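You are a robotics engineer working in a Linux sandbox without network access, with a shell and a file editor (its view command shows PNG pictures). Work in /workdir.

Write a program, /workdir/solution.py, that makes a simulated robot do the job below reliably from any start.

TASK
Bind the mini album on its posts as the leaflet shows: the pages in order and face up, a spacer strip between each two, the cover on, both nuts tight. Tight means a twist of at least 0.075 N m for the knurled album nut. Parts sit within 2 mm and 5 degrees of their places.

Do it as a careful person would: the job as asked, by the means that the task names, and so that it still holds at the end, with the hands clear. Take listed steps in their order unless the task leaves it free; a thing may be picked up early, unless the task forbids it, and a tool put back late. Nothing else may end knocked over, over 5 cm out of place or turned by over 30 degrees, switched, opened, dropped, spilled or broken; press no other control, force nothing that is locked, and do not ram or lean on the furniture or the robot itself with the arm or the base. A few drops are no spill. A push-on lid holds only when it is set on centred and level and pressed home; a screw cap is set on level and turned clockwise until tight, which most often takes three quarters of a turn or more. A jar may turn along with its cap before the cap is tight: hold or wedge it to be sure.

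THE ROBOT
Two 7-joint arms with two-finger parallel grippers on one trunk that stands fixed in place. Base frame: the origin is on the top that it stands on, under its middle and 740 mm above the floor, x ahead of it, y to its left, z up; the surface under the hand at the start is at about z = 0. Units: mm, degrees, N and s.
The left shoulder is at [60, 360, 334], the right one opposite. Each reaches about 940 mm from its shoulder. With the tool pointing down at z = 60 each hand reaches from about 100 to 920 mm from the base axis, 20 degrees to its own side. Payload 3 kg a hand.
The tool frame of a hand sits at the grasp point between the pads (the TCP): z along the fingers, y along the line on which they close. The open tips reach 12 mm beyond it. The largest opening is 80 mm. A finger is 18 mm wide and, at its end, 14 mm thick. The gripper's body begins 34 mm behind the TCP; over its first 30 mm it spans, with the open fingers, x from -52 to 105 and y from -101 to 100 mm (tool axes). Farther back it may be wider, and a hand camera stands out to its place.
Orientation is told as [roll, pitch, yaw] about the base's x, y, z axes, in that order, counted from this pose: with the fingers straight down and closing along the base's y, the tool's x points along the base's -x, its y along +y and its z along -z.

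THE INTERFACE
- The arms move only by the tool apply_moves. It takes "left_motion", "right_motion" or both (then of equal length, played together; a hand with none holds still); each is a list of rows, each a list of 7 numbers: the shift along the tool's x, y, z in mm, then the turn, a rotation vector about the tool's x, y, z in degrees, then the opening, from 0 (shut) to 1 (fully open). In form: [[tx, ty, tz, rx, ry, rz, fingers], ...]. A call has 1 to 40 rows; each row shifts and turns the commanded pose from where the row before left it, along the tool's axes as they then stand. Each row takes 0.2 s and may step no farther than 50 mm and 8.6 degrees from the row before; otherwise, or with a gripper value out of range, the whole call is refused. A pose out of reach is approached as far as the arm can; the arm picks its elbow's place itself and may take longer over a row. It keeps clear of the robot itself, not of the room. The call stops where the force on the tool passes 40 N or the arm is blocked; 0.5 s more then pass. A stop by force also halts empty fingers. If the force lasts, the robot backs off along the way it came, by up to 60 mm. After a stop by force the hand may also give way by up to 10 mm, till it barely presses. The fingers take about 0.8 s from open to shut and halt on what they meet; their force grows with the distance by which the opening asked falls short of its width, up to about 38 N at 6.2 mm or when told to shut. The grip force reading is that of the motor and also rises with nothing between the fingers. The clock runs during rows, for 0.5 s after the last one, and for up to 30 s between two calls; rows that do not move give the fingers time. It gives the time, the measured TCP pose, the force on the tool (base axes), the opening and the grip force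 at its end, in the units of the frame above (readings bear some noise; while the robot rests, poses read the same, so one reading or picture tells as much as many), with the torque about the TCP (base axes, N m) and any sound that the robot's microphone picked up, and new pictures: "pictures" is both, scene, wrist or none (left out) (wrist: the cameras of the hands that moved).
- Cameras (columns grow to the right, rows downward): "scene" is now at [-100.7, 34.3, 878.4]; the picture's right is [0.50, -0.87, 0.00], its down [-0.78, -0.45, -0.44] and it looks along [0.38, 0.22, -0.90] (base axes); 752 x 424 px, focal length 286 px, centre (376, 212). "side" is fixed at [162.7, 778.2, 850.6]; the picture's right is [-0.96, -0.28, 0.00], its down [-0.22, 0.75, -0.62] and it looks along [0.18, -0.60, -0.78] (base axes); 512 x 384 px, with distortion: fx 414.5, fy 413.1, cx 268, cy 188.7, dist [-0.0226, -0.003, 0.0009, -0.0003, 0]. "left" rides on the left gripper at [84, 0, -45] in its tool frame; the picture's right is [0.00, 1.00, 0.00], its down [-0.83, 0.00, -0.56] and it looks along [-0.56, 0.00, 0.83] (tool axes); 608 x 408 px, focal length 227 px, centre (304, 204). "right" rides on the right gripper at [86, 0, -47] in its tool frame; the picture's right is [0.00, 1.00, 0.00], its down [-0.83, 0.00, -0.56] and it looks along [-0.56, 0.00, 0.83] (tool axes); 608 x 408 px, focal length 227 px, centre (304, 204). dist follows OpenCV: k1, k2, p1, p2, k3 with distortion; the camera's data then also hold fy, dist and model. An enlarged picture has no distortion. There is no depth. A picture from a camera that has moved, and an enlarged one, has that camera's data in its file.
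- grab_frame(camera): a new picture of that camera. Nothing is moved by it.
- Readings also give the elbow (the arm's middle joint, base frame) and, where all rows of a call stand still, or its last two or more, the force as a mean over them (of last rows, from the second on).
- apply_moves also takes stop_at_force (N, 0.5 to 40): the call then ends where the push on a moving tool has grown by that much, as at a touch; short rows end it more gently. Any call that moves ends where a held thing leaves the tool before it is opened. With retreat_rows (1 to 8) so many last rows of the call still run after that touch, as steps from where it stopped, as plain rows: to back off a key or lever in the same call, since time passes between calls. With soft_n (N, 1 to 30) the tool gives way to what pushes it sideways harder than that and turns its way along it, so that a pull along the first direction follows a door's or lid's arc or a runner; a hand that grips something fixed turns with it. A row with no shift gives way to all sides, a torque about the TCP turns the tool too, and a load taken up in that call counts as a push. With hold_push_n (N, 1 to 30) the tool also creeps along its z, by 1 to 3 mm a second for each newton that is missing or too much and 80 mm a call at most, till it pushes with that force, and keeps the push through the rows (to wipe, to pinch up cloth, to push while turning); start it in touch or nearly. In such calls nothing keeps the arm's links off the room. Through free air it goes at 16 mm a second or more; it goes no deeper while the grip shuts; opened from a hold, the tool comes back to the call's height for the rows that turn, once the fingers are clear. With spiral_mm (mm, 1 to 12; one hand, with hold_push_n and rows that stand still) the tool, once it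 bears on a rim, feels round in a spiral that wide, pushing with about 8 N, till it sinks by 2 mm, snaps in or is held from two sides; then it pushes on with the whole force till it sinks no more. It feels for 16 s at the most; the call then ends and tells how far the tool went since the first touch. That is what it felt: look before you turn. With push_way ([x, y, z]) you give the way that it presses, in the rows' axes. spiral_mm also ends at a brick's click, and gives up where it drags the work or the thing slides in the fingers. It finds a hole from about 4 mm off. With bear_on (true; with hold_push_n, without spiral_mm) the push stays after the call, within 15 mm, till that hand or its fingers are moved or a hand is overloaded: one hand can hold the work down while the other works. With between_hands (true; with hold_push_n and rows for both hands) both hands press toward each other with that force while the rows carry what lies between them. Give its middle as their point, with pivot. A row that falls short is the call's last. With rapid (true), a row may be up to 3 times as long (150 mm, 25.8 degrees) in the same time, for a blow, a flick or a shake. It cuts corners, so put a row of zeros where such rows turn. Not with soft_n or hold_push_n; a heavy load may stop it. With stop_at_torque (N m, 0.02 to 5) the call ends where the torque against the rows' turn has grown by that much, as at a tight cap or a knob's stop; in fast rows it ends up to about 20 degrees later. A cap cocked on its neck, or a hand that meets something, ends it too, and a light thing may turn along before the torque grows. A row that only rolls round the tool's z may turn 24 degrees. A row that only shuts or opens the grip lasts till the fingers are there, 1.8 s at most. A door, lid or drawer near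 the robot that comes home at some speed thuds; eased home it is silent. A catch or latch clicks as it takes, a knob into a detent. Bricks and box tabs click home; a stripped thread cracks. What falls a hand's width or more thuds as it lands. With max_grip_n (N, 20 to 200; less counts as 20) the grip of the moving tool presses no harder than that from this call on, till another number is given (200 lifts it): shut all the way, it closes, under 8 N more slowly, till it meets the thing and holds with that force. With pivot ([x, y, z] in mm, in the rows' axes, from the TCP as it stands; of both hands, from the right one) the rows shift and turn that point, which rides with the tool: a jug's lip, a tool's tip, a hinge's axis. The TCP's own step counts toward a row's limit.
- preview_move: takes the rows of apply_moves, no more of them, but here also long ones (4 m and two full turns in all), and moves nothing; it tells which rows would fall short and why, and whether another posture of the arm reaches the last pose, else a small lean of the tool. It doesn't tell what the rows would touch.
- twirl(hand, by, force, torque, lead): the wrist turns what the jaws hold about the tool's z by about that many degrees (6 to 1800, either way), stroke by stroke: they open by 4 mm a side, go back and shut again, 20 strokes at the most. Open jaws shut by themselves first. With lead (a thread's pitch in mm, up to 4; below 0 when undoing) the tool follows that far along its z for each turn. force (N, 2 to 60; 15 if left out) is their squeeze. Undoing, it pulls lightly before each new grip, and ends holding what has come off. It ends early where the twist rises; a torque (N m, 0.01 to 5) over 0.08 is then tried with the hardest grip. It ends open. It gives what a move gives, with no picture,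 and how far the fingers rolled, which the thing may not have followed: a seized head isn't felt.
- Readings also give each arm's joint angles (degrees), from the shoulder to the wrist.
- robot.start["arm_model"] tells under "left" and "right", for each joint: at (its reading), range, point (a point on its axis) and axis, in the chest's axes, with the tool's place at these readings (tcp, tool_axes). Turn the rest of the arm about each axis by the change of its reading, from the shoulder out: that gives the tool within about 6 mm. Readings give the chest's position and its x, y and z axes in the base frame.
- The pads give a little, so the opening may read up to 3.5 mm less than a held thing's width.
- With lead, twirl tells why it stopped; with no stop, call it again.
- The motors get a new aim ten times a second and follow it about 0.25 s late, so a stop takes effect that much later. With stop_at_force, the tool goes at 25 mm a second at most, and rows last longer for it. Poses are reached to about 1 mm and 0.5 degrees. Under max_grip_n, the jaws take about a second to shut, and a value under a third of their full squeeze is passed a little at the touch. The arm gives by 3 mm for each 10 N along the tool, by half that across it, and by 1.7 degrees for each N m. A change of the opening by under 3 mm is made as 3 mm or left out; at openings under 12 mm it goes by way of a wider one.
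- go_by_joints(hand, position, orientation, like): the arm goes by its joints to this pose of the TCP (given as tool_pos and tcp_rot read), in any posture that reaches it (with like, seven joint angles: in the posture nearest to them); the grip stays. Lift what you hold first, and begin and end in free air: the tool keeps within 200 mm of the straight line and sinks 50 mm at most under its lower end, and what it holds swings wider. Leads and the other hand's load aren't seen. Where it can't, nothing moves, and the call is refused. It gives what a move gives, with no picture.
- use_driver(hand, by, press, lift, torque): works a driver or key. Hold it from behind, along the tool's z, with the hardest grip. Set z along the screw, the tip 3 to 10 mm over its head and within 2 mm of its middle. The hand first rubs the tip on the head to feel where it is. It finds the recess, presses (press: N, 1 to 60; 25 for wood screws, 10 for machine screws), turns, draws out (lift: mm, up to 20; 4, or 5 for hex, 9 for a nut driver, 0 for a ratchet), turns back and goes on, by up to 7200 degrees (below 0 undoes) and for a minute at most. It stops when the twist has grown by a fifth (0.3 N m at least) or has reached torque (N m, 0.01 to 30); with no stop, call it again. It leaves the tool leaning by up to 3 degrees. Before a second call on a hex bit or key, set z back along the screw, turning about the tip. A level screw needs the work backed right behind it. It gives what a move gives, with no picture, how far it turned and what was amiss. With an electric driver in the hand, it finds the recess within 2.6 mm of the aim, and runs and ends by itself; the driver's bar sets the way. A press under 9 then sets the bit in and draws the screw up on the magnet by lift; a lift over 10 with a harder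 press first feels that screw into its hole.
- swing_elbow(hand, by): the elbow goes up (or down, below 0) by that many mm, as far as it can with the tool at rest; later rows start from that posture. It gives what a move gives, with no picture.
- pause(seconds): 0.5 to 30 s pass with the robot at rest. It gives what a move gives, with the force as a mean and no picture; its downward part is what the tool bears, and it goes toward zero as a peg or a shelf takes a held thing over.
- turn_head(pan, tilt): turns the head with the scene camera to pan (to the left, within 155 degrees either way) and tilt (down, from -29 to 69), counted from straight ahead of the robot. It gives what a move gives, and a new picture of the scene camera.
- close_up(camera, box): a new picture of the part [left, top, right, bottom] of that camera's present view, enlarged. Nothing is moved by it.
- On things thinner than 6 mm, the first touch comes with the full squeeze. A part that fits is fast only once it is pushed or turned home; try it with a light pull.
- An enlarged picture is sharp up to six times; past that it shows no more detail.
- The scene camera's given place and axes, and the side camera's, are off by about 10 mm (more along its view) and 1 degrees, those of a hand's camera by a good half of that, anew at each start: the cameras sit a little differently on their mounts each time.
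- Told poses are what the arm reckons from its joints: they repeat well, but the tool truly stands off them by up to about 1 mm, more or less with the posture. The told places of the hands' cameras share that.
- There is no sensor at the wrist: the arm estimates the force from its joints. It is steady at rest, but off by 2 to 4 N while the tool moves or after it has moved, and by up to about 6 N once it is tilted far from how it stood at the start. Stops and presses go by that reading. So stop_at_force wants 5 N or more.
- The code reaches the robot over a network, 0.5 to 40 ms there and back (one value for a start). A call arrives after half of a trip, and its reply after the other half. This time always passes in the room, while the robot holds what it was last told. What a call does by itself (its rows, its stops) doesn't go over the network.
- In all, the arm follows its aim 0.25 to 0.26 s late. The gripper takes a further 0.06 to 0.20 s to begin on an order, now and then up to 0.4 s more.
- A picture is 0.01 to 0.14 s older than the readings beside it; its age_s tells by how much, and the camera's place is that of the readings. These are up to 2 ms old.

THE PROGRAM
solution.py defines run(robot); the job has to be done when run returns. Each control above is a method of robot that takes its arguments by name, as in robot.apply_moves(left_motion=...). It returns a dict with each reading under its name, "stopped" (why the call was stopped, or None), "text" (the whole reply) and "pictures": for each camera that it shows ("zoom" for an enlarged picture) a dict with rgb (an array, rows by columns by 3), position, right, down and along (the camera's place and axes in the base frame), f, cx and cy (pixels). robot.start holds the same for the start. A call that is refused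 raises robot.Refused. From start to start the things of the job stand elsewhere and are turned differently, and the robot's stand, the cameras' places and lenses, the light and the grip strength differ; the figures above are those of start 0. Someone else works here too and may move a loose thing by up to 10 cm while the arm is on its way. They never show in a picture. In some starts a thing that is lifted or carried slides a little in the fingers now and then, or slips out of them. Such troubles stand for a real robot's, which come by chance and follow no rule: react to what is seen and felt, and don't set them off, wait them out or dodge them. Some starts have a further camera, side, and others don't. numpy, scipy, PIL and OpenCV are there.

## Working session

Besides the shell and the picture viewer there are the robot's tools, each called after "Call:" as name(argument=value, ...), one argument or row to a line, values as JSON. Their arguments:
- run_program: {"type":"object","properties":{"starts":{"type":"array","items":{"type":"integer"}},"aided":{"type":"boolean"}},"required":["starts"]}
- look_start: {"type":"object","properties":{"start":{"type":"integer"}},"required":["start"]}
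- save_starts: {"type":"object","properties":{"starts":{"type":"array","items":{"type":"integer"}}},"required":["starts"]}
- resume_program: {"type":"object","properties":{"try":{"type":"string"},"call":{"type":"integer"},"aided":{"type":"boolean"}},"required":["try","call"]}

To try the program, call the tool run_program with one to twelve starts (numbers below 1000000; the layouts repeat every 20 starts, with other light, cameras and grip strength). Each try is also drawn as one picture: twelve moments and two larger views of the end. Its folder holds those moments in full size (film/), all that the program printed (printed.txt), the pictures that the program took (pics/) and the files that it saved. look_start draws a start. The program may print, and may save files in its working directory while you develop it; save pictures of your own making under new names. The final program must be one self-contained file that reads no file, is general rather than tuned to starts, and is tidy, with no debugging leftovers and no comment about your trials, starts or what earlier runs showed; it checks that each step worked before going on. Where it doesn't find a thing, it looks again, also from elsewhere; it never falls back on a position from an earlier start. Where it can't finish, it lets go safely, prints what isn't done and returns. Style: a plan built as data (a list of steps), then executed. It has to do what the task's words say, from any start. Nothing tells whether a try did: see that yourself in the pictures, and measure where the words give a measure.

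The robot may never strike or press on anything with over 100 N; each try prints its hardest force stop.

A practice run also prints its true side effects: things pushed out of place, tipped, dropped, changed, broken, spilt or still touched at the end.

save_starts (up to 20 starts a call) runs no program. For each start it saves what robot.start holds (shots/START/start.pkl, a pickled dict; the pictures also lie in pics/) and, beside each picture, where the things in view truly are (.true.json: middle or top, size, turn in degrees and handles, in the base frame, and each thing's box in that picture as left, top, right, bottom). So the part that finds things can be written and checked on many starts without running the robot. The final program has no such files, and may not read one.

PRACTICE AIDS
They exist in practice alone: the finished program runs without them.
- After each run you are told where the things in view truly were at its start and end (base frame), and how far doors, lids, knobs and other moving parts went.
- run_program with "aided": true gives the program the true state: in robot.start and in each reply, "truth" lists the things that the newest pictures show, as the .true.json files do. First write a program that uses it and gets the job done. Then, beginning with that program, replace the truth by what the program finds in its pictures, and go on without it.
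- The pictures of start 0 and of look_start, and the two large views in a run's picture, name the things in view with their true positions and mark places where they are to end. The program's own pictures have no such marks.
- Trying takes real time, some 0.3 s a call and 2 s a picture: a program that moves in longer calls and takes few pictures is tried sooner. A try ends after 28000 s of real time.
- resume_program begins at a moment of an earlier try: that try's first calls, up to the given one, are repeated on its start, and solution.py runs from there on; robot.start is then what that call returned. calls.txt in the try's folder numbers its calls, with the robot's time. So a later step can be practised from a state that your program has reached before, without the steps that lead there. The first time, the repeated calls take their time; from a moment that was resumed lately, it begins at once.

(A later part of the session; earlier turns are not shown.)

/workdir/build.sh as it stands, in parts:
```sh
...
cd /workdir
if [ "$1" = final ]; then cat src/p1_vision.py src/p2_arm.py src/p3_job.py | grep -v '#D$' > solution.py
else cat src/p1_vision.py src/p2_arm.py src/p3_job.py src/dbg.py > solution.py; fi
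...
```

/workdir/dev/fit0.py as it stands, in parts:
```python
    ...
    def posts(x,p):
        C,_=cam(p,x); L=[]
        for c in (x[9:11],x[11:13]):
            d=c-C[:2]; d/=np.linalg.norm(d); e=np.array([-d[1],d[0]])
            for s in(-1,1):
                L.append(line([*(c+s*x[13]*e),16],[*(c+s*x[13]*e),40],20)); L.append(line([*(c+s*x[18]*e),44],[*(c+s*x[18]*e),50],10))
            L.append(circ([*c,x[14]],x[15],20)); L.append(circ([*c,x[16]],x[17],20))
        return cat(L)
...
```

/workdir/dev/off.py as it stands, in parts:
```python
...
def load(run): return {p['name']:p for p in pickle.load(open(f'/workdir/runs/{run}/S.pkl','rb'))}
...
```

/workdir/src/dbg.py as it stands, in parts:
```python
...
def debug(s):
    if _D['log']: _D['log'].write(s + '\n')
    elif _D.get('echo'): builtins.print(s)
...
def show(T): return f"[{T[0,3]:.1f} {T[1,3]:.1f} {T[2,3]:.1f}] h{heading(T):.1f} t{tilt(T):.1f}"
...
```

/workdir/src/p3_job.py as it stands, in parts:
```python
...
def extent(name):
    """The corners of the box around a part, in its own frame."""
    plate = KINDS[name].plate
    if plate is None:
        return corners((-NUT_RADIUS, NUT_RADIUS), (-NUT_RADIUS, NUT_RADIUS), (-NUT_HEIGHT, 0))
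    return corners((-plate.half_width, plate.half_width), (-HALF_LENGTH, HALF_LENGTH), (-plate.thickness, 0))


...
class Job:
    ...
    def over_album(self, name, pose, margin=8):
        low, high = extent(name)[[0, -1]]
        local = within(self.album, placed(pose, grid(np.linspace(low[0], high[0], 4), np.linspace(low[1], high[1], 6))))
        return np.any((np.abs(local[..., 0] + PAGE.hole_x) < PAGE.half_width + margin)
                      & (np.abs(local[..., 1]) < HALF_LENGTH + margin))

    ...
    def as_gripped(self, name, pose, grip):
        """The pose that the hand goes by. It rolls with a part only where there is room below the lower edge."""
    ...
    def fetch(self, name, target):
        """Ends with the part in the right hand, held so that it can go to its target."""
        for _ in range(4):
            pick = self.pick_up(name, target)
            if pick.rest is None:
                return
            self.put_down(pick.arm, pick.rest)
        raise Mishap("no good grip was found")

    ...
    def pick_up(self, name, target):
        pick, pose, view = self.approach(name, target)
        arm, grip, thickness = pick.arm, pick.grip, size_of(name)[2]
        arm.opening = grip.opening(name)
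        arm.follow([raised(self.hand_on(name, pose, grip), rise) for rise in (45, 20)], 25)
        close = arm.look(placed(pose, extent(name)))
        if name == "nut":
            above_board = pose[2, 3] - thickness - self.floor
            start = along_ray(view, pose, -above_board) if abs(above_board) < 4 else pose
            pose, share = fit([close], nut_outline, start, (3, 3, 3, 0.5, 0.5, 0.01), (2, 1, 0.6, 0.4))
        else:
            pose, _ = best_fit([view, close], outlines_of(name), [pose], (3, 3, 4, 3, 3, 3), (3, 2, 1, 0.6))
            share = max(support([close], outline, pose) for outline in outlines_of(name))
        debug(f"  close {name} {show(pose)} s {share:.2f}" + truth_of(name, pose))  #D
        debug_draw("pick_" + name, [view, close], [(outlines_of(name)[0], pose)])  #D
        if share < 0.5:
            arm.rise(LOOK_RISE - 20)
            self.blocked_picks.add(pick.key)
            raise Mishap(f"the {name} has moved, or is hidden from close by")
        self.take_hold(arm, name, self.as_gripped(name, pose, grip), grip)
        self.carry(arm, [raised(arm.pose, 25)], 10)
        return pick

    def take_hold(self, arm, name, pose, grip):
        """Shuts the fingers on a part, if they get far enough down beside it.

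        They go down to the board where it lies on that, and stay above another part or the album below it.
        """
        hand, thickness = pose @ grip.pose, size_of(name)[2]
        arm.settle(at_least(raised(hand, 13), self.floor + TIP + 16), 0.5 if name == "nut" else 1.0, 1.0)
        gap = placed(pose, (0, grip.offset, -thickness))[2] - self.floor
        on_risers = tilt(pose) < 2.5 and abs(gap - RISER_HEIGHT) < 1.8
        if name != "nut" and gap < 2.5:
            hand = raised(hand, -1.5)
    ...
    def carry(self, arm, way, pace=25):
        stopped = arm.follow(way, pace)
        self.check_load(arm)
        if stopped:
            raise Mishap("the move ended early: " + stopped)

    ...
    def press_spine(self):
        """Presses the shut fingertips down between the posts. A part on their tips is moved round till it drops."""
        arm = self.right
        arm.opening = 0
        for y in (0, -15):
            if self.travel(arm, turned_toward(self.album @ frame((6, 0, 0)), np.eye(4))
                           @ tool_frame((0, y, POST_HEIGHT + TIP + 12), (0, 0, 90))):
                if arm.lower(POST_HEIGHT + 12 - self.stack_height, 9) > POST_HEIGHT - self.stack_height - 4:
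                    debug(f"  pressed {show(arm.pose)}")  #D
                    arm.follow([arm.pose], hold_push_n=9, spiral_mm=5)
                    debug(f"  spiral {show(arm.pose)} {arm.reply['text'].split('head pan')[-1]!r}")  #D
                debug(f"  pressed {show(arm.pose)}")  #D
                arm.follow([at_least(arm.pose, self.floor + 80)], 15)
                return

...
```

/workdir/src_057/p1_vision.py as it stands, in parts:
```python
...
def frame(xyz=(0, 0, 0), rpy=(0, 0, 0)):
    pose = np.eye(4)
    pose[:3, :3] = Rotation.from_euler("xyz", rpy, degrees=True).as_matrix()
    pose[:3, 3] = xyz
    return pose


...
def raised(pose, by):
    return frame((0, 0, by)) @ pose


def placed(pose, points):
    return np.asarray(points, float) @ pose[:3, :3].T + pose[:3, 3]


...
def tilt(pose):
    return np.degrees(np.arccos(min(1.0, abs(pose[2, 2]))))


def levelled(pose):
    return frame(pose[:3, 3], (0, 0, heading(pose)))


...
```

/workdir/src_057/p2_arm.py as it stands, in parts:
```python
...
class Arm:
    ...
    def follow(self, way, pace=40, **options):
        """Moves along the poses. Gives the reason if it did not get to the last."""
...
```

Call:
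resume_program(
  try="058_start43004",
  call=843,
  aided=true,
)

```text
start 43004: the program ran to its end; ended at 1139 s after 170 calls; force stops 0; side effects: none; picture: runs/059_start43004/film.png
truly, at the start (base frame, mm): blue album page middle [340.0, -20.0, 18.0], turned -90.0 degrees; spacer strip middle [335.0, 465.0, 16.0], turned 0.0 degrees; pink album page middle [255.0, 360.0, 18.0], turned -90.0 degrees; spacer strip middle [335.0, -125.0, 16.0], turned 0.0 degrees; green album page middle [425.0, 360.0, 18.0], turned -90.0 degrees; spacer strip middle [335.0, 515.0, 16.0], turned 0.0 degrees; yellow album page middle [255.0, -20.0, 18.0], turned -90.0 degrees; spacer strip middle [335.0, -175.0, 16.0], turned 0.0 degrees; purple album page middle [340.0, 360.0, 16.0], turned -90.0 degrees; rose-print album cover middle [425.0, -20.0, 16.0], turned -90.0 degrees; knurled album nut middle [380.0, 210.0, 12.0], turned -90.0 degrees; knurled album nut middle [380.0, 130.0, 12.0], turned -90.0 degrees; mini album leaflet middle [609.0, 150.0, 133.0], turned -90.0 degrees; keepsake lid middle [590.0, -450.0, 19.0], turned -90.0 degrees; grey craft board middle [350.0, 170.0, 7.0], turned -90.0 degrees; album back with posts middle [280.0, 170.0, 30.0], turned -90.0 degrees
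truly, at the end (base frame, mm): blue album page middle [281.0, 158.0, 15.0], turned -90.0 degrees; spacer strip middle [300.0, 158.0, 16.0], turned 90.0 degrees; pink album page middle [282.0, 159.0, 22.0], turned -90.0 degrees; spacer strip middle [301.0, 158.0, 30.0], turned 90.0 degrees; green album page middle [282.0, 159.0, 29.0], turned -90.0 degrees; spacer strip middle [300.0, 158.0, 23.0], turned 90.0 degrees; yellow album page middle [282.0, 159.0, 36.0], turned -90.0 degrees; spacer strip middle [301.0, 158.0, 37.0], turned 90.0 degrees; purple album page middle [282.0, 158.0, 41.0], turned -90.0 degrees; rose-print album cover middle [427.0, -31.0, 16.0], turned -90.0 degrees; knurled album nut middle [381.0, 198.0, 12.0], turned -90.0 degrees; knurled album nut middle [382.0, 118.0, 12.0], turned -90.0 degrees; keepsake box middle [345.0, -450.0, 24.0], turned -90.0 degrees; napkin middle [549.0, 785.0, 25.0], its own corners [[580.0, 877.0, 2.0], [527.0, 819.0, 10.0], [568.0, 668.0, 0.0], [619.0, 694.0, 48.0]], 18% lying open; keepsake lid middle [590.0, -450.0, 19.0], turned -90.0 degrees
  Trying again: the purple slipped out of the fingers
  Trying again: the purple's holes did not find the posts
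Stopped: TEST OK
Not done: put on page 5; put on the cover; screw the first nut tight; screw the second nut tight; make sure the first nut is still tight; clear the hands
```

Call:
resume_program(
  try="058_start43011",
  call=500,
  aided=true,
)

```text
start 43011: the program ran to its end; ended at 732 s after 87 calls; force stops 0; side effects: none; picture: runs/060_start43011/film.png
truly, at the start (base frame, mm): blue album page middle [340.0, -20.0, 18.0], turned -90.0 degrees; spacer strip middle [335.0, 465.0, 16.0], turned 0.0 degrees; pink album page middle [255.0, 360.0, 18.0], turned -90.0 degrees; spacer strip middle [335.0, -125.0, 16.0], turned 0.0 degrees; green album page middle [425.0, 360.0, 18.0], turned -90.0 degrees; spacer strip middle [335.0, 515.0, 16.0], turned 0.0 degrees; yellow album page middle [255.0, -20.0, 18.0], turned -90.0 degrees; spacer strip middle [335.0, -175.0, 16.0], turned 0.0 degrees; purple album page middle [340.0, 360.0, 16.0], turned -90.0 degrees; rose-print album cover middle [425.0, -20.0, 16.0], turned -90.0 degrees; knurled album nut middle [364.0, 217.0, 12.0], turned -89.0 degrees; knurled album nut middle [380.0, 130.0, 12.0], turned -90.0 degrees; mini album leaflet middle [616.0, 136.0, 133.0], turned -91.0 degrees; keepsake lid middle [590.0, -450.0, 19.0], turned -90.0 degrees; keepsake box middle [345.0, -450.0, 24.0], turned -90.0 degrees; grey craft board middle [350.0, 170.0, 7.0], turned -90.0 degrees
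truly, at the end (base frame, mm): blue album page middle [280.0, 171.0, 15.0], turned -90.0 degrees; spacer strip middle [299.0, 170.0, 30.0], turned 90.0 degrees; pink album page middle [280.0, 170.0, 22.0], turned -90.0 degrees; spacer strip middle [335.0, -125.0, 16.0], turned 0.0 degrees; green album page middle [280.0, 170.0, 29.0], turned -90.0 degrees; spacer strip middle [299.0, 171.0, 23.0], turned 90.0 degrees; yellow album page middle [280.0, 171.0, 36.0], turned -90.0 degrees; spacer strip middle [298.0, 170.0, 16.0], turned 90.0 degrees; purple album page middle [340.0, 360.0, 16.0], turned -90.0 degrees; rose-print album cover middle [425.0, -20.0, 16.0], turned -90.0 degrees; knurled album nut middle [364.0, 217.0, 12.0], turned -89.0 degrees; knurled album nut middle [380.0, 130.0, 12.0], turned -90.0 degrees; keepsake box middle [345.0, -450.0, 24.0], turned -90.0 degrees; napkin middle [549.0, 785.0, 25.0], its own corners [[579.0, 877.0, 2.0], [527.0, 819.0, 10.0], [568.0, 668.0, 0.0], [619.0, 694.0, 48.0]], 18% lying open; keepsake lid middle [590.0, -450.0, 19.0], turned -90.0 degrees
  Trying again: the yellow slipped out of the fingers
Stopped: TEST OK
Not done: put on page 4; put on spacer 4; put on page 5; put on the cover; screw the first nut tight; screw the second nut tight; make sure the first nut is still tight; clear the hands
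```

Call:
resume_program(
  try="058_start43001",
  call=136,
  aided=true,
)

```text
start 43001: the program ran to its end; ended at 322 s after 88 calls; force stops 0; side effects: none; picture: runs/061_start43001/film.png
truly, at the start (base frame, mm): blue album page middle [340.0, -20.0, 18.0], turned -90.0 degrees; spacer strip middle [335.0, 465.0, 16.0], turned 0.0 degrees; pink album page middle [255.0, 360.0, 18.0], turned -90.0 degrees; spacer strip middle [335.0, -125.0, 16.0], turned 0.0 degrees; green album page middle [425.0, 360.0, 18.0], turned -90.0 degrees; spacer strip middle [335.0, 515.0, 16.0], turned 0.0 degrees; yellow album page middle [255.0, -20.0, 18.0], turned -90.0 degrees; spacer strip middle [335.0, -175.0, 16.0], turned 0.0 degrees; purple album page middle [340.0, 360.0, 16.0], turned -90.0 degrees; rose-print album cover middle [425.0, -20.0, 16.0], turned -90.0 degrees; knurled album nut middle [380.0, 210.0, 12.0], turned -90.0 degrees; knurled album nut middle [365.0, 141.0, 12.0], turned 16.0 degrees; mini album leaflet middle [608.0, 152.0, 133.0], turned -90.0 degrees; grey craft board middle [350.0, 170.0, 7.0], turned -90.0 degrees; album back with posts middle [280.0, 170.0, 30.0], turned -90.0 degrees; keepsake lid middle [590.0, -450.0, 19.0], turned -90.0 degrees
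truly, at the end (base frame, mm): blue album page middle [280.0, 170.0, 15.0], turned -90.0 degrees; spacer strip middle [335.0, 465.0, 16.0], turned 0.0 degrees; pink album page middle [255.0, 360.0, 18.0], turned -90.0 degrees; spacer strip middle [335.0, -125.0, 16.0], turned 0.0 degrees; green album page middle [425.0, 360.0, 18.0], turned -90.0 degrees; spacer strip middle [335.0, 515.0, 16.0], turned 0.0 degrees; yellow album page middle [255.0, -20.0, 18.0], turned -90.0 degrees; spacer strip middle [335.0, -175.0, 16.0], turned 0.0 degrees; purple album page middle [340.0, 360.0, 16.0], turned -90.0 degrees; rose-print album cover middle [425.0, -20.0, 16.0], turned -90.0 degrees; knurled album nut middle [380.0, 210.0, 12.0], turned -90.0 degrees; knurled album nut middle [365.0, 141.0, 12.0], turned 16.0 degrees; keepsake box middle [345.0, -450.0, 24.0], turned -90.0 degrees; napkin middle [549.0, 785.0, 25.0], its own corners [[580.0, 877.0, 2.0], [527.0, 819.0, 10.0], [568.0, 668.0, 0.0], [619.0, 694.0, 48.0]], 18% lying open; keepsake lid middle [590.0, -450.0, 19.0], turned -90.0 degrees
  Trying again: the blue slipped out of the fingers
Stopped: TEST OK
Not done: put on page 1; put on spacer 1; put on page 2; put on spacer 2; put on page 3; put on spacer 3; put on page 4; put on spacer 4; put on page 5; put on the cover; screw the first nut tight; screw the second nut tight; make sure the first nut is still tight; clear the hands
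```

```bash
cd /workdir/runs; for r in 059_start43004 060_start43011 061_start43001; do echo == $r; grep -v "view \|by joints\|drawn" $r/log.txt | cut -c1-330; done
```

```text
== 059_start43004
Step 15: put on page 5   [728s]
  t 984 980
  fell to [278.0 170.9 49.1] h-2.1 t13.2  TRUE [279.0, 171.0, 47.0] y-92.0 t15 z[35.0, 59.0]
    stopped right [303.9 170.7 63.6] h90.0 t0.2 w 0.0: stopped in row 7 (right hand): the force on the tool changed by as much as was asked; the commanded pose now l
  pressed [303.9 170.7 63.6] h90.0 t0.2
  spiral [303.8 165.8 62.3] h89.7 t0.2 ', tilt: [26.5, 60.1]'
  pressed [303.8 165.8 62.3] h89.7 t0.2
  top purple s 0.54 off [-0.32  0.2   9.24] tilt 12.9  TRUE [279.0, 159.0, 47.0] y-94.0 t13 z[35.0, 59.0]
    stopped right [304.1 171.1 61.8] h90.0 t0.0 w 0.0: stopped in row 8 (right hand): the force on the tool changed by as much as was asked; the commanded pose now l
  pressed [304.1 171.1 61.8] h90.0 t0.0
  top purple s 0.38 off [-0.5  -0.31  4.55] tilt 0.9  TRUE [279.0, 159.0, 47.0] y-94.0 t12 z[35.0, 59.0]
  fell to [278.2 158.8 49.0] h-4.7 t11.0  TRUE [279.0, 159.0, 47.0] y-94.0 t12 z[35.0, 59.0]
  Trying again: the purple slipped out of the fingers   [842s]
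  choice ('right', True, 0.0, 7.5, 0.0, 90.0, 0.0) [47.1, 27.3, 12.7, 107.4, 17.8, 60.7, 48.7]
  look purple [278.1 158.2 48.3] h-4.5 t11.7  TRUE [279.0, 159.0, 47.0] y-94.0 t12 z[35.0, 59.0]
  choice ('right', True, -15.0, 7.5, 0.0, 90.0, 0.0) [53.7, 23.5, 15.7, 121.4, -26.3, 41.4, 3.2]
  look purple [278.1 158.2 48.5] h-4.5 t11.7  TRUE [279.0, 159.0, 47.0] y-94.0 t12 z[35.0, 59.0]
  close purple [278.2 158.4 47.9] h-4.4 t11.4 s 0.91  TRUE [279.0, 159.0, 47.0] y-94.0 t12 z[35.0, 59.0]
  grip overlap 4.5 width 52.9 hand [275.4 144.0 56.5] h86.4 t11.4
  held purple s 0.97 change [ 0.4  -0.05  0.35 -0.15 -0.23  0.18] at [279.6 170.6 65.9] h0.3 t0.5  TRUE [280.0, 171.0, 65.0] y-90.0 t0 z[63.0, 67.0]
  gap 4 off [-0.16 -0.17 -0.46 -0.07  0.08  0.11]
  gap 1.5 off [ 0.35  0.52  0.54  0.33 -0.22  0.11]
  gap -2 off [ 0.24 -0.27 -0.97 -0.07  0.08 -0.39]
    stopped right [279.7 154.9 63.1] h89.6 t0.2 w 52.9: stopped in row 2 (right hand): the force on the tool changed by as much as was asked; the commanded pose now l
  held purple s 0.97 change [ 0.18  0.13 -0.09  0.04 -0.08 -0.03] at [280.2 170.4 55.7] h-0.2 t0.1  TRUE [280.0, 171.0, 55.0] y-90.0 t0 z[53.0, 56.0]
  engaged [[0.7, -40.1, 41.9], [0.9, 39.9, 41.9]] F [-0.4, 0.8, 1.4]
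  held purple s 0.97 change [ 0.11  0.03 -0.53  0.01  0.02  0.01] at [279.9 170.4 69.3] h-0.2 t0.1  TRUE [280.0, 171.0, 68.0] y-90.0 t0 z[67.0, 70.0]
  gap 4 off [-0.11 -0.25 -0.64 -0.11 -0.16 -0.27]
  gap 1.5 off [-0.21 -0.05  0.07  0.19  0.33  0.33]
  gap -2 off [ 0.19  0.15 -0.64  0.09 -0.07  0.23]
    stopped right [278.4 154.7 62.9] h89.6 t0.4 w 52.9: stopped in row 2 (right hand): the force on the tool changed by as much as was asked; the commanded pose now l
  held purple s 0.99 change [ 0.02 -0.13  0.3  -0.22  0.05 -0.03] at [279.1 170.1 55.7] h-0.3 t0.2  TRUE [279.0, 171.0, 55.0] y-90.0 t0 z[53.0, 56.0]
  engaged [[-0.4, -40.4, 41.9], [-0.1, 39.6, 41.8]] F [-0.1, 1.0, 0.7]
  held purple s 0.96 change [-0.11  0.03 -0.36  0.07 -0.02 -0.02] at [278.8 170.1 69.6] h-0.3 t0.2  TRUE [279.0, 171.0, 68.0] y-90.0 t0 z[67.0, 70.0]
  gap 4 off [ 0.27 -1.15 -0.72 -0.24 -0.01 -0.22]
  gap 1.5 off [ 0.39  0.74  0.39  0.27 -0.21  0.27]
  gap -2 off [-0.13 -0.05 -0.81  0.16 -0.01 -0.22]
    stopped right [278.9 155.0 63.0] h89.9 t0.4 w 52.9: stopped in row 2 (right hand): the force on the tool changed by as much as was asked; the commanded pose now l
  held purple s 0.99 change [-0.06 -0.1   0.19 -0.21  0.43  0.  ] at [279.3 170.3 55.9] h0.0 t0.3  TRUE [280.0, 171.0, 55.0] y-90.0 t0 z[53.0, 56.0]
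  engaged [[-0.0, -40.1, 42.1], [-0.2, 39.9, 41.8]] F [-0.4, 0.5, 1.0]
  Trying again: the purple's holes did not find the posts   [949s]
  held purple s 0.95 change [ 0.14  0.25  0.36  0.12 -0.01  0.05] at [255.0 -18.6 41.3] h-0.5 t0.0  TRUE [255.0, -18.0, 40.0] y-90.0 t0 z[38.0, 42.0]
    stopped right [255.0 -33.8 24.2] h89.4 t0.5 w 52.9: stopped in row 6 (right hand): the force on the tool changed by as much as was asked; the commanded pose now l
  again 2 s 0.88 moved [  2.5 -12.5   0.3  -0.1   0.   -0.1]
  posts [300.1 157.6 10.9] h-0.3 t0.0 s 0.72  TRUE [282.0, 158.0, 30.0] y-90.0 t0 z[6.0, 53.0]
  choice ('right', True, 0.0, 7.5, 0.0, 90.0, 0.0) [40.3, 31.1, 22.5, 116.9, -19.8, 35.6, -13.5]
  look purple [255.5 -18.8 17.5] h-0.6 t0.1  TRUE [256.0, -18.0, 16.0] y-90.0 t0 z[14.0, 17.0]
  choice ('right', True, 0.0, 7.5, 0.0, 90.0, 0.0) [29.2, 7.5, 28.2, 156.7, -12.4, 17.3, -20.6]
  close purple [255.5 -18.6 17.1] h-0.6 t0.1 s 0.91  TRUE [256.0, -18.0, 16.0] y-90.0 t0 z[14.0, 17.0]
  grip overlap 4.8 width 52.9 hand [255.8 -18.6 24.5] h89.5 t0.3
  held purple s 0.98 change [ 0.46 -0.15 -0.18 -0.05 -0.24 -0.17] at [282.7 157.2 66.3] h-0.6 t0.3  TRUE [283.0, 158.0, 65.0] y-90.0 t0 z[63.0, 67.0]
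  gap 4 off [ 0.06  0.66 -0.25  0.04 -0.45 -0.2 ]
  gap 1.5 off [-0.34 -0.44  0.44 -0.16  0.25 -0.2 ]
  gap -2 off [ 0.56  0.26 -0.15  0.34  0.05  0.3 ]
  gap -5 off [-0.04  0.16 -0.45 -0.36 -0.15 -0.2 ]
  held purple s 0.99 change [ 0.13  0.08 -0.02  0.02 -0.04 -0.01] at [281.5 157.8 52.3] h-0.1 t0.4  TRUE [282.0, 158.0, 51.0] y-90.0 t0 z[49.0, 53.0]
  engaged [[0.0, -39.8, 38.2], [-0.2, 40.2, 38.4]] F [0.6, 0.7, 0.8]
    stopped right [280.8 158.0 50.5] h89.5 t0.3 w 52.9: stopped in row 4 (right hand): the force on the tool changed by as much as was asked; the commanded pose now l
  lowered gap 0.9 F [0.7, 0.5, 1.5]
  top purple s 1.00 off [ 0.23 -0.42  0.19] tilt 0.8  TRUE [282.0, 158.0, 41.0] y-90.0 t1 z[39.0, 43.0]
  posts [300.0 157.7 10.9] h-0.4 t0.0 s 0.88  TRUE [282.0, 158.0, 30.0] y-90.0 t0 z[6.0, 53.0]
Stopped: TEST OK   [1025s]
Not done: put on page 5; put on the cover; screw the first nut tight; screw the second nut tight; make sure the first nut is still tight; clear the hands   [1025s]
== 060_start43011
Step 13: put on page 4   [549s]
  t 629 625
  fell to [280.5 171.1 46.2] h-0.5 t28.1  TRUE [279.0, 171.0, 46.0] y-90.0 t29 z[30.0, 62.0]
    stopped right [306.7 170.9 68.9] h89.9 t0.1 w 0.0: stopped in row 6 (right hand): the force on the tool changed by as much as was asked; the commanded pose now l
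  pressed [306.7 170.9 68.9] h89.9 t0.1
  spiral [306.3 165.5 68.4] h89.3 t0.4 ', tilt: [9.6, 61.3]'
  pressed [306.3 165.5 68.4] h89.3 t0.4
  top yellow s 0.52 off [-4.61 -0.21 16.4 ] tilt 26.9  TRUE [276.0, 166.0, 45.0] y-91.0 t30 z[28.0, 62.0]
    stopped right [305.5 171.6 69.0] h89.8 t0.2 w 0.0: stopped in row 6 (right hand): the force on the tool changed by as much as was asked; the commanded pose now l
  pressed [305.5 171.6 69.0] h89.8 t0.2
    stopped right [302.9 174.1 47.9] h91.2 t0.8 w 0.0: stopped in row 1 (right hand): it sank and bears again, or is held from two sides; the commanded pose is now t
  spiral [302.9 174.1 47.9] h91.2 t0.8 ', tilt: [9.6, 61.3]\nstopped in row 1 (right hand): it sank and bears again, or is held from two sides; the commanded pose is now the measured one'
  pressed [302.9 174.1 47.9] h91.2 t0.8
  top yellow s 0.62 off [ 0.55 -0.67 -2.61] tilt 0.4  TRUE [269.0, 166.0, 36.0] y-90.0 t0 z[32.0, 40.0]
  fell to [270.1 165.7 36.4] h-0.4 t0.3  TRUE [269.0, 166.0, 36.0] y-90.0 t0 z[32.0, 40.0]
  Trying again: the yellow slipped out of the fingers   [694s]
  choice ('right', True, 0.0, 7.5, 0.0, 90.0, 0.0) [60.0, 27.1, -1.7, 106.4, 24.7, 62.8, 43.7]
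  look yellow [270.4 166.2 36.0] h-0.4 t0.1  TRUE [269.0, 166.0, 36.0] y-90.0 t0 z[32.0, 40.0]
  choice ('right', True, 0.0, 7.5, 0.0, 90.0, 0.0) [62.1, 23.4, 6.0, 123.9, -4.2, 32.8, -18.3]
  close yellow [270.3 166.3 36.0] h-0.4 t0.2 s 0.98  TRUE [269.0, 166.0, 36.0] y-90.0 t0 z[32.0, 40.0]
  grip overlap 2.0 width 52.8 hand [270.3 166.0 45.8] h89.3 t0.5
  held yellow s 1.00 change [ 0.37  0.31  0.15 -0.36 -0.63  0.61] at [281.1 171.2 65.9] h0.8 t0.6  TRUE [280.0, 171.0, 66.0] y-89.0 t0 z[62.0, 70.0]
  gap 4 off [ 0.55 -0.3  -0.57  0.03 -0.15 -0.02]
  gap 1.5 off [-0.55  0.01 -0.17  0.13  0.25 -0.02]
  gap -2 off [-0.25 -0.09 -0.47  0.13 -0.05  0.08]
  gap -5 off [ 0.05  0.1   0.53  0.03 -0.25 -0.03]
  held yellow s 0.94 change [ 0.15 -0.13  0.35 -0.1   0.05 -0.14] at [281.3 170.7 51.7] h-0.2 t0.1  TRUE [280.0, 171.0, 52.0] y-90.0 t0 z[48.0, 56.0]
  engaged [[-0.0, -40.2, 37.7], [0.1, 39.8, 37.9]] F [-1.1, -0.3, 1.8]
    stopped right [280.6 170.3 45.5] h89.5 t0.8 w 52.8: stopped in row 7 (right hand): the force on the tool changed by as much as was asked; the commanded pose now l
  lowered gap 1.0 F [-0.6, -1.6, 3.2]
  top yellow s 0.99 off [-0.3   0.13  0.65] tilt 0.3  TRUE [280.0, 171.0, 36.0] y-90.0 t0 z[32.0, 40.0]
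  posts [299.7 170.7 10.8] h-0.2 t0.0 s 0.73  TRUE [280.0, 171.0, 30.0] y-90.0 t0 z[6.0, 53.0]
Stopped: TEST OK   [739s]
Not done: put on page 4; put on spacer 4; put on page 5; put on the cover; screw the first nut tight; screw the second nut tight; make sure the first nut is still tight; clear the hands   [739s]
== 061_start43001
Step 7: put on page 1   [128s]
  t 216 211
  fell to [280.6 174.4 35.7] h-0.4 t5.9  TRUE [286.0, 169.0, 36.0] y-90.0 t61 z[11.0, 62.0]
    stopped right [304.7 170.4 68.6] h90.0 t0.2 w 0.0: stopped in row 6 (right hand): the force on the tool changed by as much as was asked; the commanded pose now l
  pressed [304.7 170.4 68.6] h90.0 t0.2
  spiral [300.8 173.2 23.0] h90.0 t0.1 ', tilt: [11.7, 62.5]'
  pressed [300.8 173.2 23.0] h90.0 t0.1
  top blue s 0.52 off [ 0.37  1.63 29.47] tilt 0.1  TRUE [258.0, 179.0, 15.0] y-90.0 t0 z[11.0, 18.0]
  pressed [303.1 170.1 23.4] h89.9 t0.1
  top blue s 0.48 off [ 0.04 -0.18  0.1 ] tilt 4.1  TRUE [258.0, 179.0, 15.0] y-90.0 t0 z[11.0, 18.0]
  fell to [257.4 178.3 14.5] h-0.4 t1.0  TRUE [258.0, 179.0, 15.0] y-90.0 t0 z[11.0, 18.0]
  Trying again: the blue slipped out of the fingers   [209s]
  choice ('right', True, 0.0, 7.5, 0.0, 90.0, 0.0) [58.5, 26.4, 0.1, 107.5, 24.1, 61.8, 44.2]
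  look blue [257.2 178.6 14.3] h-0.4 t0.1  TRUE [258.0, 179.0, 15.0] y-90.0 t0 z[11.0, 18.0]
  choice ('right', True, 0.0, 7.5, 0.0, 90.0, 0.0) [61.8, 27.4, 7.8, 121.6, -6.9, 31.6, -14.7]
  close blue [257.2 178.6 14.3] h-0.4 t0.0 s 0.96  TRUE [258.0, 179.0, 15.0] y-90.0 t0 z[11.0, 18.0]
  grip overlap 2.2 width 53.0 hand [257.4 179.2 24.1] h89.3 t0.4
  held blue s 0.93 change [-0.3   0.03  0.14  0.13 -0.32  0.16] at [278.6 169.6 65.9] h-0.0 t0.7  TRUE [279.0, 170.0, 66.0] y-90.0 t1 z[62.0, 70.0]
  gap 4 off [-0.53 -1.03 -0.4  -0.08  0.27 -0.07]
  gap 1.5 off [ 0.78  0.76  0.   -0.18 -0.23 -0.07]
  gap -2 off [-0.23 -0.03 -0.39  0.32 -0.33 -0.07]
  gap -5 off [-0.42  0.07  0.81 -0.08  0.27 -0.07]
  held blue s 0.88 change [ 0.16 -0.06 -0.04 -0.12 -0.03  0.  ] at [279.6 170.1 51.4] h-0.0 t0.4  TRUE [280.0, 170.0, 52.0] y-90.0 t0 z[48.0, 56.0]
  engaged [[0.1, -39.7, 37.4], [0.0, 40.3, 36.9]] F [-1.6, 0.3, 1.0]
    stopped right [280.4 170.7 57.0] h89.8 t0.3 w 53.0: stopped in row 4 (right hand): the force on the tool changed by as much as was asked; the commanded pose now l
  lowered gap 32.7 F [-0.9, 0.3, 0.7]
  wiggled [280.0 170.5 51.7] h89.4 t0.3 ', tilt: [11.7, 62.5]'
  lowered gap -0.6 F [0.0, 1.1, 2.1]
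  top blue s 0.98 off [-0.47 -0.23 -0.35] tilt 0.3  TRUE [280.0, 170.0, 15.0] y-90.0 t0 z[11.0, 18.0]
  posts [297.9 169.7 11.3] h-0.1 t0.0 s 0.88  TRUE [280.0, 170.0, 30.0] y-90.0 t0 z[6.0, 53.0]
Stopped: TEST OK   [260s]
Not done: put on page 1; put on spacer 1; put on page 2; put on spacer 2; put on page 3; put on spacer 3; put on page 4; put on spacer 4; put on page 5; put on the cover; screw the first nut tight; screw the second nut tight; make sure the first nut is still tight; clear the hands   [260s]
```

```bash
cd /workdir; python3 - <<'EOF'
p='src/p3_job.py'; s=open(p).read()
s=s.replace('''                    arm.follow([arm.pose], hold_push_n=9, spiral_mm=5)
                    debug(f"  spiral {show(arm.pose)} {arm.reply['text'].split('head pan')[-1]!r}")  #D
''','''                    for _ in range(4):
                        arm.follow([frame(1.5 * self.album[:3, 0]) @ arm.pose], 0.5, hold_push_n=6)
                        debug(f"  drag {show(arm.pose)} {arm.reply['right_force']} {arm.reply['text'].split('head pan')[-1]!r}")  #D
''')
open(p,'w').write(s)
EOF
python3 dev/res_slip.py 058_start43004 058_start43011 058_start43001 058_start43008 058_start50000 058_start43019 "Job.persist=lambda self,a:a()"; python3 -c "import solution"
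```

```text
2027 solution.py
058_start43004 15 purple call ['843', '977.7', 's', 'apply_moves']
058_start43011 13 yellow call ['500', '622.7', 's', 'apply_moves']
058_start43001 7 blue call ['136', '208.8', 's', 'apply_moves']
058_start43008 9 pink call ['407', '422.1', 's', 'apply_moves']
058_start50000 17 nut call ['710', '783.8', 's', 'apply_moves']
058_start43019 18 nut call ['975', '1067.6', 's', 'apply_moves']
```

Call:
resume_program(
  try="058_start43004",
  call=843,
  aided=true,
)

```text
start 43004: the program ran to its end; ended at 1031 s after 52 calls; force stops 0; side effects: none; picture: runs/062_start43004/film.png
truly, at the start (base frame, mm): blue album page middle [340.0, -20.0, 18.0], turned -90.0 degrees; spacer strip middle [335.0, 465.0, 16.0], turned 0.0 degrees; pink album page middle [255.0, 360.0, 18.0], turned -90.0 degrees; spacer strip middle [335.0, -125.0, 16.0], turned 0.0 degrees; green album page middle [425.0, 360.0, 18.0], turned -90.0 degrees; spacer strip middle [335.0, 515.0, 16.0], turned 0.0 degrees; yellow album page middle [255.0, -20.0, 18.0], turned -90.0 degrees; spacer strip middle [335.0, -175.0, 16.0], turned 0.0 degrees; purple album page middle [340.0, 360.0, 16.0], turned -90.0 degrees; rose-print album cover middle [425.0, -20.0, 16.0], turned -90.0 degrees; knurled album nut middle [380.0, 210.0, 12.0], turned -90.0 degrees; knurled album nut middle [380.0, 130.0, 12.0], turned -90.0 degrees; mini album leaflet middle [609.0, 150.0, 133.0], turned -90.0 degrees; keepsake lid middle [590.0, -450.0, 19.0], turned -90.0 degrees; grey craft board middle [350.0, 170.0, 7.0], turned -90.0 degrees; album back with posts middle [280.0, 170.0, 30.0], turned -90.0 degrees
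truly, at the end (base frame, mm): blue album page middle [280.0, 170.0, 15.0], turned -90.0 degrees; spacer strip middle [299.0, 171.0, 16.0], turned 90.0 degrees; pink album page middle [281.0, 171.0, 22.0], turned -90.0 degrees; spacer strip middle [299.0, 170.0, 30.0], turned 90.0 degrees; green album page middle [281.0, 171.0, 29.0], turned -90.0 degrees; spacer strip middle [298.0, 171.0, 23.0], turned 90.0 degrees; yellow album page middle [280.0, 171.0, 36.0], turned -90.0 degrees; spacer strip middle [299.0, 171.0, 37.0], turned 90.0 degrees; purple album page middle [281.0, 171.0, 41.0], turned -90.0 degrees; rose-print album cover middle [425.0, -20.0, 16.0], turned -90.0 degrees; knurled album nut middle [380.0, 130.0, 12.0], turned -90.0 degrees; keepsake box middle [345.0, -450.0, 24.0], turned -90.0 degrees; napkin middle [549.0, 785.0, 25.0], its own corners [[580.0, 877.0, 2.0], [527.0, 819.0, 10.0], [568.0, 668.0, 0.0], [619.0, 694.0, 48.0]], 18% lying open; keepsake lid middle [590.0, -450.0, 19.0], turned -90.0 degrees
Stopped: TEST OK
Not done: put on page 5; put on the cover; screw the first nut tight; screw the second nut tight; make sure the first nut is still tight; clear the hands
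```

Call:
resume_program(
  try="058_start43011",
  call=500,
  aided=true,
)

```text
start 43011: the program ran to its end; ended at 680 s after 49 calls; force stops 0; side effects: none; picture: runs/063_start43011/film.png
truly, at the start (base frame, mm): blue album page middle [340.0, -20.0, 18.0], turned -90.0 degrees; spacer strip middle [335.0, 465.0, 16.0], turned 0.0 degrees; pink album page middle [255.0, 360.0, 18.0], turned -90.0 degrees; spacer strip middle [335.0, -125.0, 16.0], turned 0.0 degrees; green album page middle [425.0, 360.0, 18.0], turned -90.0 degrees; spacer strip middle [335.0, 515.0, 16.0], turned 0.0 degrees; yellow album page middle [255.0, -20.0, 18.0], turned -90.0 degrees; spacer strip middle [335.0, -175.0, 16.0], turned 0.0 degrees; purple album page middle [340.0, 360.0, 16.0], turned -90.0 degrees; rose-print album cover middle [425.0, -20.0, 16.0], turned -90.0 degrees; knurled album nut middle [364.0, 217.0, 12.0], turned -89.0 degrees; knurled album nut middle [380.0, 130.0, 12.0], turned -90.0 degrees; mini album leaflet middle [616.0, 136.0, 133.0], turned -91.0 degrees; keepsake lid middle [590.0, -450.0, 19.0], turned -90.0 degrees; keepsake box middle [345.0, -450.0, 24.0], turned -90.0 degrees; grey craft board middle [350.0, 170.0, 7.0], turned -90.0 degrees
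truly, at the end (base frame, mm): blue album page middle [281.0, 171.0, 15.0], turned -90.0 degrees; spacer strip middle [299.0, 171.0, 30.0], turned 90.0 degrees; pink album page middle [280.0, 170.0, 22.0], turned -90.0 degrees; spacer strip middle [335.0, -125.0, 16.0], turned 0.0 degrees; green album page middle [280.0, 170.0, 29.0], turned -89.0 degrees; spacer strip middle [299.0, 171.0, 23.0], turned 90.0 degrees; yellow album page middle [280.0, 171.0, 46.0], turned -90.0 degrees; spacer strip middle [299.0, 171.0, 16.0], turned 90.0 degrees; purple album page middle [340.0, 360.0, 16.0], turned -90.0 degrees; rose-print album cover middle [425.0, -20.0, 16.0], turned -90.0 degrees; knurled album nut middle [364.0, 217.0, 12.0], turned -89.0 degrees; knurled album nut middle [380.0, 130.0, 12.0], turned -90.0 degrees; keepsake box middle [345.0, -450.0, 24.0], turned -90.0 degrees; napkin middle [549.0, 785.0, 25.0], its own corners [[579.0, 877.0, 2.0], [527.0, 819.0, 10.0], [568.0, 668.0, 0.0], [619.0, 694.0, 48.0]], 18% lying open; keepsake lid middle [590.0, -450.0, 19.0], turned -90.0 degrees
Stopped: the yellow slipped out of the fingers
Not done: put on page 4; put on spacer 4; put on page 5; put on the cover; screw the first nut tight; screw the second nut tight; make sure the first nut is still tight; clear the hands
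```

Call:
resume_program(
  try="058_start43001",
  call=136,
  aided=true,
)

```text
start 43001: the program ran to its end; ended at 268 s after 49 calls; force stops 0; side effects: none; picture: runs/064_start43001/film.png
truly, at the start (base frame, mm): blue album page middle [340.0, -20.0, 18.0], turned -90.0 degrees; spacer strip middle [335.0, 465.0, 16.0], turned 0.0 degrees; pink album page middle [255.0, 360.0, 18.0], turned -90.0 degrees; spacer strip middle [335.0, -125.0, 16.0], turned 0.0 degrees; green album page middle [425.0, 360.0, 18.0], turned -90.0 degrees; spacer strip middle [335.0, 515.0, 16.0], turned 0.0 degrees; yellow album page middle [255.0, -20.0, 18.0], turned -90.0 degrees; spacer strip middle [335.0, -175.0, 16.0], turned 0.0 degrees; purple album page middle [340.0, 360.0, 16.0], turned -90.0 degrees; rose-print album cover middle [425.0, -20.0, 16.0], turned -90.0 degrees; knurled album nut middle [380.0, 210.0, 12.0], turned -90.0 degrees; knurled album nut middle [365.0, 141.0, 12.0], turned 16.0 degrees; mini album leaflet middle [608.0, 152.0, 133.0], turned -90.0 degrees; grey craft board middle [350.0, 170.0, 7.0], turned -90.0 degrees; album back with posts middle [280.0, 170.0, 30.0], turned -90.0 degrees; keepsake lid middle [590.0, -450.0, 19.0], turned -90.0 degrees
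truly, at the end (base frame, mm): blue album page middle [269.0, 170.0, 15.0], turned -90.0 degrees; spacer strip middle [335.0, 465.0, 16.0], turned 0.0 degrees; pink album page middle [255.0, 360.0, 18.0], turned -90.0 degrees; spacer strip middle [335.0, -125.0, 16.0], turned 0.0 degrees; green album page middle [425.0, 360.0, 18.0], turned -90.0 degrees; spacer strip middle [335.0, 515.0, 16.0], turned 0.0 degrees; yellow album page middle [255.0, -20.0, 18.0], turned -90.0 degrees; spacer strip middle [335.0, -175.0, 16.0], turned 0.0 degrees; purple album page middle [340.0, 360.0, 16.0], turned -90.0 degrees; rose-print album cover middle [425.0, -20.0, 16.0], turned -90.0 degrees; knurled album nut middle [380.0, 210.0, 12.0], turned -90.0 degrees; knurled album nut middle [365.0, 141.0, 12.0], turned 16.0 degrees; keepsake box middle [345.0, -450.0, 24.0], turned -90.0 degrees; napkin middle [549.0, 785.0, 25.0], its own corners [[580.0, 877.0, 2.0], [527.0, 819.0, 10.0], [568.0, 668.0, 0.0], [619.0, 694.0, 48.0]], 18% lying open; keepsake lid middle [590.0, -450.0, 19.0], turned -90.0 degrees
Stopped: the blue slipped out of the fingers
Not done: put on page 1; put on spacer 1; put on page 2; put on spacer 2; put on page 3; put on spacer 3; put on page 4; put on spacer 4; put on page 5; put on the cover; screw the first nut tight; screw the second nut tight; make sure the first nut is still tight; clear the hands
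```

```bash
cd /workdir/runs; for r in 062_start43004 063_start43011 064_start43001; do echo == $r; grep -v "view \|by joints\|drawn\|^Not done" $r/log.txt | cut -c1-230; done
```

```text
== 062_start43004
Step 15: put on page 5   [8s]
  t 984 980
  fell to [277.8 170.5 48.8] h-2.1 t13.0  TRUE [279.0, 171.0, 47.0] y-92.0 t15 z[35.0, 59.0]
    stopped right [303.8 170.7 63.7] h89.6 t0.1 w 0.0: stopped in row 7 (right hand): the force on the tool changed by as much as was asked; the commanded pose now l
  pressed [303.8 170.7 63.7] h89.6 t0.1
  drag [304.5 170.6 63.2] h89.6 t0.1 [-2.5, 0.1, 5.6] ', tilt: [26.5, 60.1]'
  drag [306.0 170.9 63.5] h89.7 t0.1 [-3.0, 0.0, 6.0] ', tilt: [26.5, 60.1]'
  drag [307.3 170.9 63.7] h89.7 t0.1 [-3.7, -0.6, 7.6] ', tilt: [26.5, 60.1]'
  drag [309.4 170.9 63.8] h89.6 t0.1 [-2.6, 0.3, 6.0] ', tilt: [26.5, 60.1]'
  pressed [309.4 170.9 63.8] h89.6 t0.1
  top purple s 0.98 off [ 1.08 -0.08  3.21] tilt 4.3  TRUE [281.0, 171.0, 43.0] y-90.0 t4 z[37.0, 49.0]
    stopped right [303.8 171.1 56.6] h89.5 t0.1 w 0.0: stopped in row 9 (right hand): the force on the tool changed by as much as was asked; the commanded pose now l
  pressed [303.8 171.1 56.6] h89.5 t0.1
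  top purple s 1.00 off [ 1.27 -0.14  0.04] tilt 1.0  TRUE [281.0, 171.0, 41.0] y-90.0 t1 z[39.0, 43.0]
  posts [298.9 170.3 10.9] h-0.1 t0.0 s 0.85  TRUE [280.0, 171.0, 30.0] y-90.0 t0 z[6.0, 53.0]
  top purple s 1.00 off [ 0.24 -0.04  0.13] tilt 1.0  TRUE [281.0, 171.0, 41.0] y-90.0 t1 z[39.0, 43.0]
  posts [298.8 170.3 10.9] h-0.1 t0.0 s 0.83  TRUE [280.0, 171.0, 30.0] y-90.0 t0 z[6.0, 53.0]
Stopped: TEST OK   [63s]
== 063_start43011
Step 13: put on page 4   [6s]
  t 629 625
  fell to [280.5 170.9 46.0] h-0.3 t28.3  TRUE [279.0, 171.0, 46.0] y-90.0 t29 z[30.0, 62.0]
    stopped right [306.2 171.1 68.9] h90.0 t0.3 w 0.0: stopped in row 5 (right hand): the force on the tool changed by as much as was asked; the commanded pose now l
  pressed [306.2 171.1 68.9] h90.0 t0.3
  drag [307.0 171.2 68.7] h90.1 t0.2 [-1.5, -0.4, 6.3] ', tilt: [9.6, 61.3]'
  drag [308.4 170.9 68.8] h90.0 t0.4 [-1.7, -2.4, 7.0] ', tilt: [9.6, 61.3]'
  drag [310.9 170.8 63.9] h90.0 t0.3 [-0.2, 0.2, 1.9] ', tilt: [9.6, 61.3]'
  drag [311.7 171.2 62.4] h90.1 t0.4 [-1.5, -0.9, 6.2] ', tilt: [9.6, 61.3]'
  pressed [311.7 171.2 62.4] h90.1 t0.4
  top yellow s 0.36 off [ 0.13  2.41 23.74] tilt 13.5  TRUE [279.0, 172.0, 46.0] y-92.0 t13 z[28.0, 65.0]
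    stopped right [306.1 171.7 62.1] h89.9 t0.3 w 0.0: stopped in row 9 (right hand): the force on the tool changed by as much as was asked; the commanded pose now l
  pressed [306.1 171.7 62.1] h89.9 t0.3
  top yellow s 0.54 off [ 0.65  1.38 23.75] tilt 13.2  TRUE [280.0, 171.0, 46.0] y-90.0 t12 z[28.0, 64.0]
  fell to [281.4 170.9 46.5] h-0.5 t11.0  TRUE [280.0, 171.0, 46.0] y-90.0 t12 z[28.0, 64.0]
Stopped: the yellow slipped out of the fingers   [74s]
== 064_start43001
Step 7: put on page 1   [5s]
  t 215 211
  fell to ?  TRUE [286.0, 169.0, 36.0] y-90.0 t61 z[11.0, 62.0]
    stopped right [305.4 170.8 68.8] h89.9 t0.1 w 0.0: stopped in row 6 (right hand): the force on the tool changed by as much as was asked; the commanded pose now l
  pressed [305.4 170.8 68.8] h89.9 t0.1
  drag [305.7 170.6 68.3] h89.9 t0.1 [-2.9, 1.1, 6.0] ', tilt: [11.7, 62.5]'
  drag [306.7 170.5 68.4] h89.9 t0.1 [-2.9, 1.3, 5.9] ', tilt: [11.7, 62.5]'
  drag [309.1 170.3 68.7] h89.9 t0.1 [-2.6, 1.0, 5.2] ', tilt: [11.7, 62.5]'
  drag [310.8 170.5 68.8] h89.9 t0.1 [-2.8, 1.2, 5.1] ', tilt: [11.7, 62.5]'
  pressed [310.8 170.5 68.8] h89.9 t0.1
  top blue s 0.54 off [ 0.5   0.09 -0.57] tilt 2.1  TRUE [281.0, 170.0, 36.0] y-90.0 t57 z[11.0, 60.0]
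  pressed [304.7 169.6 25.9] h89.9 t0.1
  top blue s 0.57 off [ 0.18  0.49 -2.53] tilt 3.0  TRUE [269.0, 170.0, 15.0] y-90.0 t0 z[11.0, 18.0]
  fell to [268.1 169.9 14.6] h-0.2 t1.2  TRUE [269.0, 170.0, 15.0] y-90.0 t0 z[11.0, 18.0]
Stopped: the blue slipped out of the fingers   [57s]
```

```bash
cd /workdir; python3 - <<'EOF'
p='src/p3_job.py'; s=open(p).read()
s=s.replace('''        self.take_hold(arm, name, self.as_gripped(name, pose, grip), grip)
        self.carry(arm, [raised(arm.pose, 25)], 10)
        return pick
''','''        self.take_hold(arm, name, self.as_gripped(name, pose, grip), grip)
        self.lift(arm)
        return pick

    def lift(self, arm):
        """Lifts the load. Over the album it is levelled first: aslant on the posts, it would jam and lift them."""
        name, pose = arm.load.name, arm.pose @ arm.load.pose
        if tilt(pose) > 4 and self.over_album(name, pose):
            peak = max(extent(name), key=lambda corner: placed(pose, corner)[2])
            level = frame(placed(pose, peak) - placed(levelled(pose), peak)) @ levelled(pose)
            self.carry(arm, [level @ np.linalg.inv(arm.load.pose)], 3)
            debug(f"  levelled from {show(pose)} F {arm.reply[arm.side + '_force']}")  #D
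        self.carry(arm, [raised(arm.pose, 25)], 10)
''')
s=s.replace('''                    debug(f"  pressed {show(arm.pose)}")  #D
                    for _ in range(4):
                        arm.follow([frame(1.5 * self.album[:3, 0]) @ arm.pose], 0.5, hold_push_n=6)
                        debug(f"  drag {show(arm.pose)} {arm.reply['right_force']} {arm.reply['text'].split('head pan')[-1]!r}")  #D
''','''                    debug(f"  pressed {show(arm.pose)}")  #D
                    arm.follow([frame(6 * self.album[:3, 0]) @ arm.pose], 0.5, hold_push_n=6)
''')
s=s.replace('''        """Presses the shut fingertips down between the posts. A part on their tips is moved round till it drops."""
''','''        """Presses the shut fingertips down between the posts.

        A part that rests on their tips has slid toward its drooping edge, so it is drawn the other way.
        """
''')
open(p,'w').write(s)
EOF
python3 dev/res_slip.py 058_start43004 058_start43011 058_start43001 058_start43008 058_start50000 058_start43019; python3 -c "import solution"
```

```text
2038 solution.py
058_start43004 15 purple call ['843', '977.7', 's', 'apply_moves']
058_start43011 13 yellow call ['500', '622.7', 's', 'apply_moves']
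058_start43001 7 blue call ['136', '208.8', 's', 'apply_moves']
058_start43008 9 pink call ['407', '422.1', 's', 'apply_moves']
058_start50000 17 nut call ['710', '783.8', 's', 'apply_moves']
058_start43019 18 nut call ['975', '1067.6', 's', 'apply_moves']
```

Call:
resume_program(
  try="058_start43011",
  call=500,
  aided=true,
)

```text
start 43011: the program ran to its end; ended at 675 s after 49 calls; force stops 0; side effects: none; picture: runs/065_start43011/film.png
truly, at the start (base frame, mm): blue album page middle [340.0, -20.0, 18.0], turned -90.0 degrees; spacer strip middle [335.0, 465.0, 16.0], turned 0.0 degrees; pink album page middle [255.0, 360.0, 18.0], turned -90.0 degrees; spacer strip middle [335.0, -125.0, 16.0], turned 0.0 degrees; green album page middle [425.0, 360.0, 18.0], turned -90.0 degrees; spacer strip middle [335.0, 515.0, 16.0], turned 0.0 degrees; yellow album page middle [255.0, -20.0, 18.0], turned -90.0 degrees; spacer strip middle [335.0, -175.0, 16.0], turned 0.0 degrees; purple album page middle [340.0, 360.0, 16.0], turned -90.0 degrees; rose-print album cover middle [425.0, -20.0, 16.0], turned -90.0 degrees; knurled album nut middle [364.0, 217.0, 12.0], turned -89.0 degrees; knurled album nut middle [380.0, 130.0, 12.0], turned -90.0 degrees; mini album leaflet middle [616.0, 136.0, 133.0], turned -91.0 degrees; keepsake lid middle [590.0, -450.0, 19.0], turned -90.0 degrees; keepsake box middle [345.0, -450.0, 24.0], turned -90.0 degrees; grey craft board middle [350.0, 170.0, 7.0], turned -90.0 degrees
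truly, at the end (base frame, mm): blue album page middle [280.0, 171.0, 15.0], turned -90.0 degrees; spacer strip middle [299.0, 171.0, 30.0], turned 90.0 degrees; pink album page middle [279.0, 170.0, 22.0], turned -90.0 degrees; spacer strip middle [335.0, -125.0, 16.0], turned 0.0 degrees; green album page middle [280.0, 170.0, 29.0], turned -90.0 degrees; spacer strip middle [298.0, 171.0, 23.0], turned 90.0 degrees; yellow album page middle [280.0, 171.0, 36.0], turned -90.0 degrees; spacer strip middle [298.0, 171.0, 16.0], turned 90.0 degrees; purple album page middle [340.0, 360.0, 16.0], turned -90.0 degrees; rose-print album cover middle [425.0, -20.0, 16.0], turned -90.0 degrees; knurled album nut middle [364.0, 217.0, 12.0], turned -89.0 degrees; knurled album nut middle [380.0, 130.0, 12.0], turned -90.0 degrees; keepsake box middle [345.0, -450.0, 24.0], turned -90.0 degrees; napkin middle [549.0, 785.0, 25.0], its own corners [[579.0, 877.0, 2.0], [527.0, 819.0, 10.0], [568.0, 668.0, 0.0], [619.0, 694.0, 48.0]], 18% lying open; keepsake lid middle [590.0, -450.0, 19.0], turned -90.0 degrees
Stopped: TEST OK
Not done: put on page 4; put on spacer 4; put on page 5; put on the cover; screw the first nut tight; screw the second nut tight; make sure the first nut is still tight; clear the hands
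```

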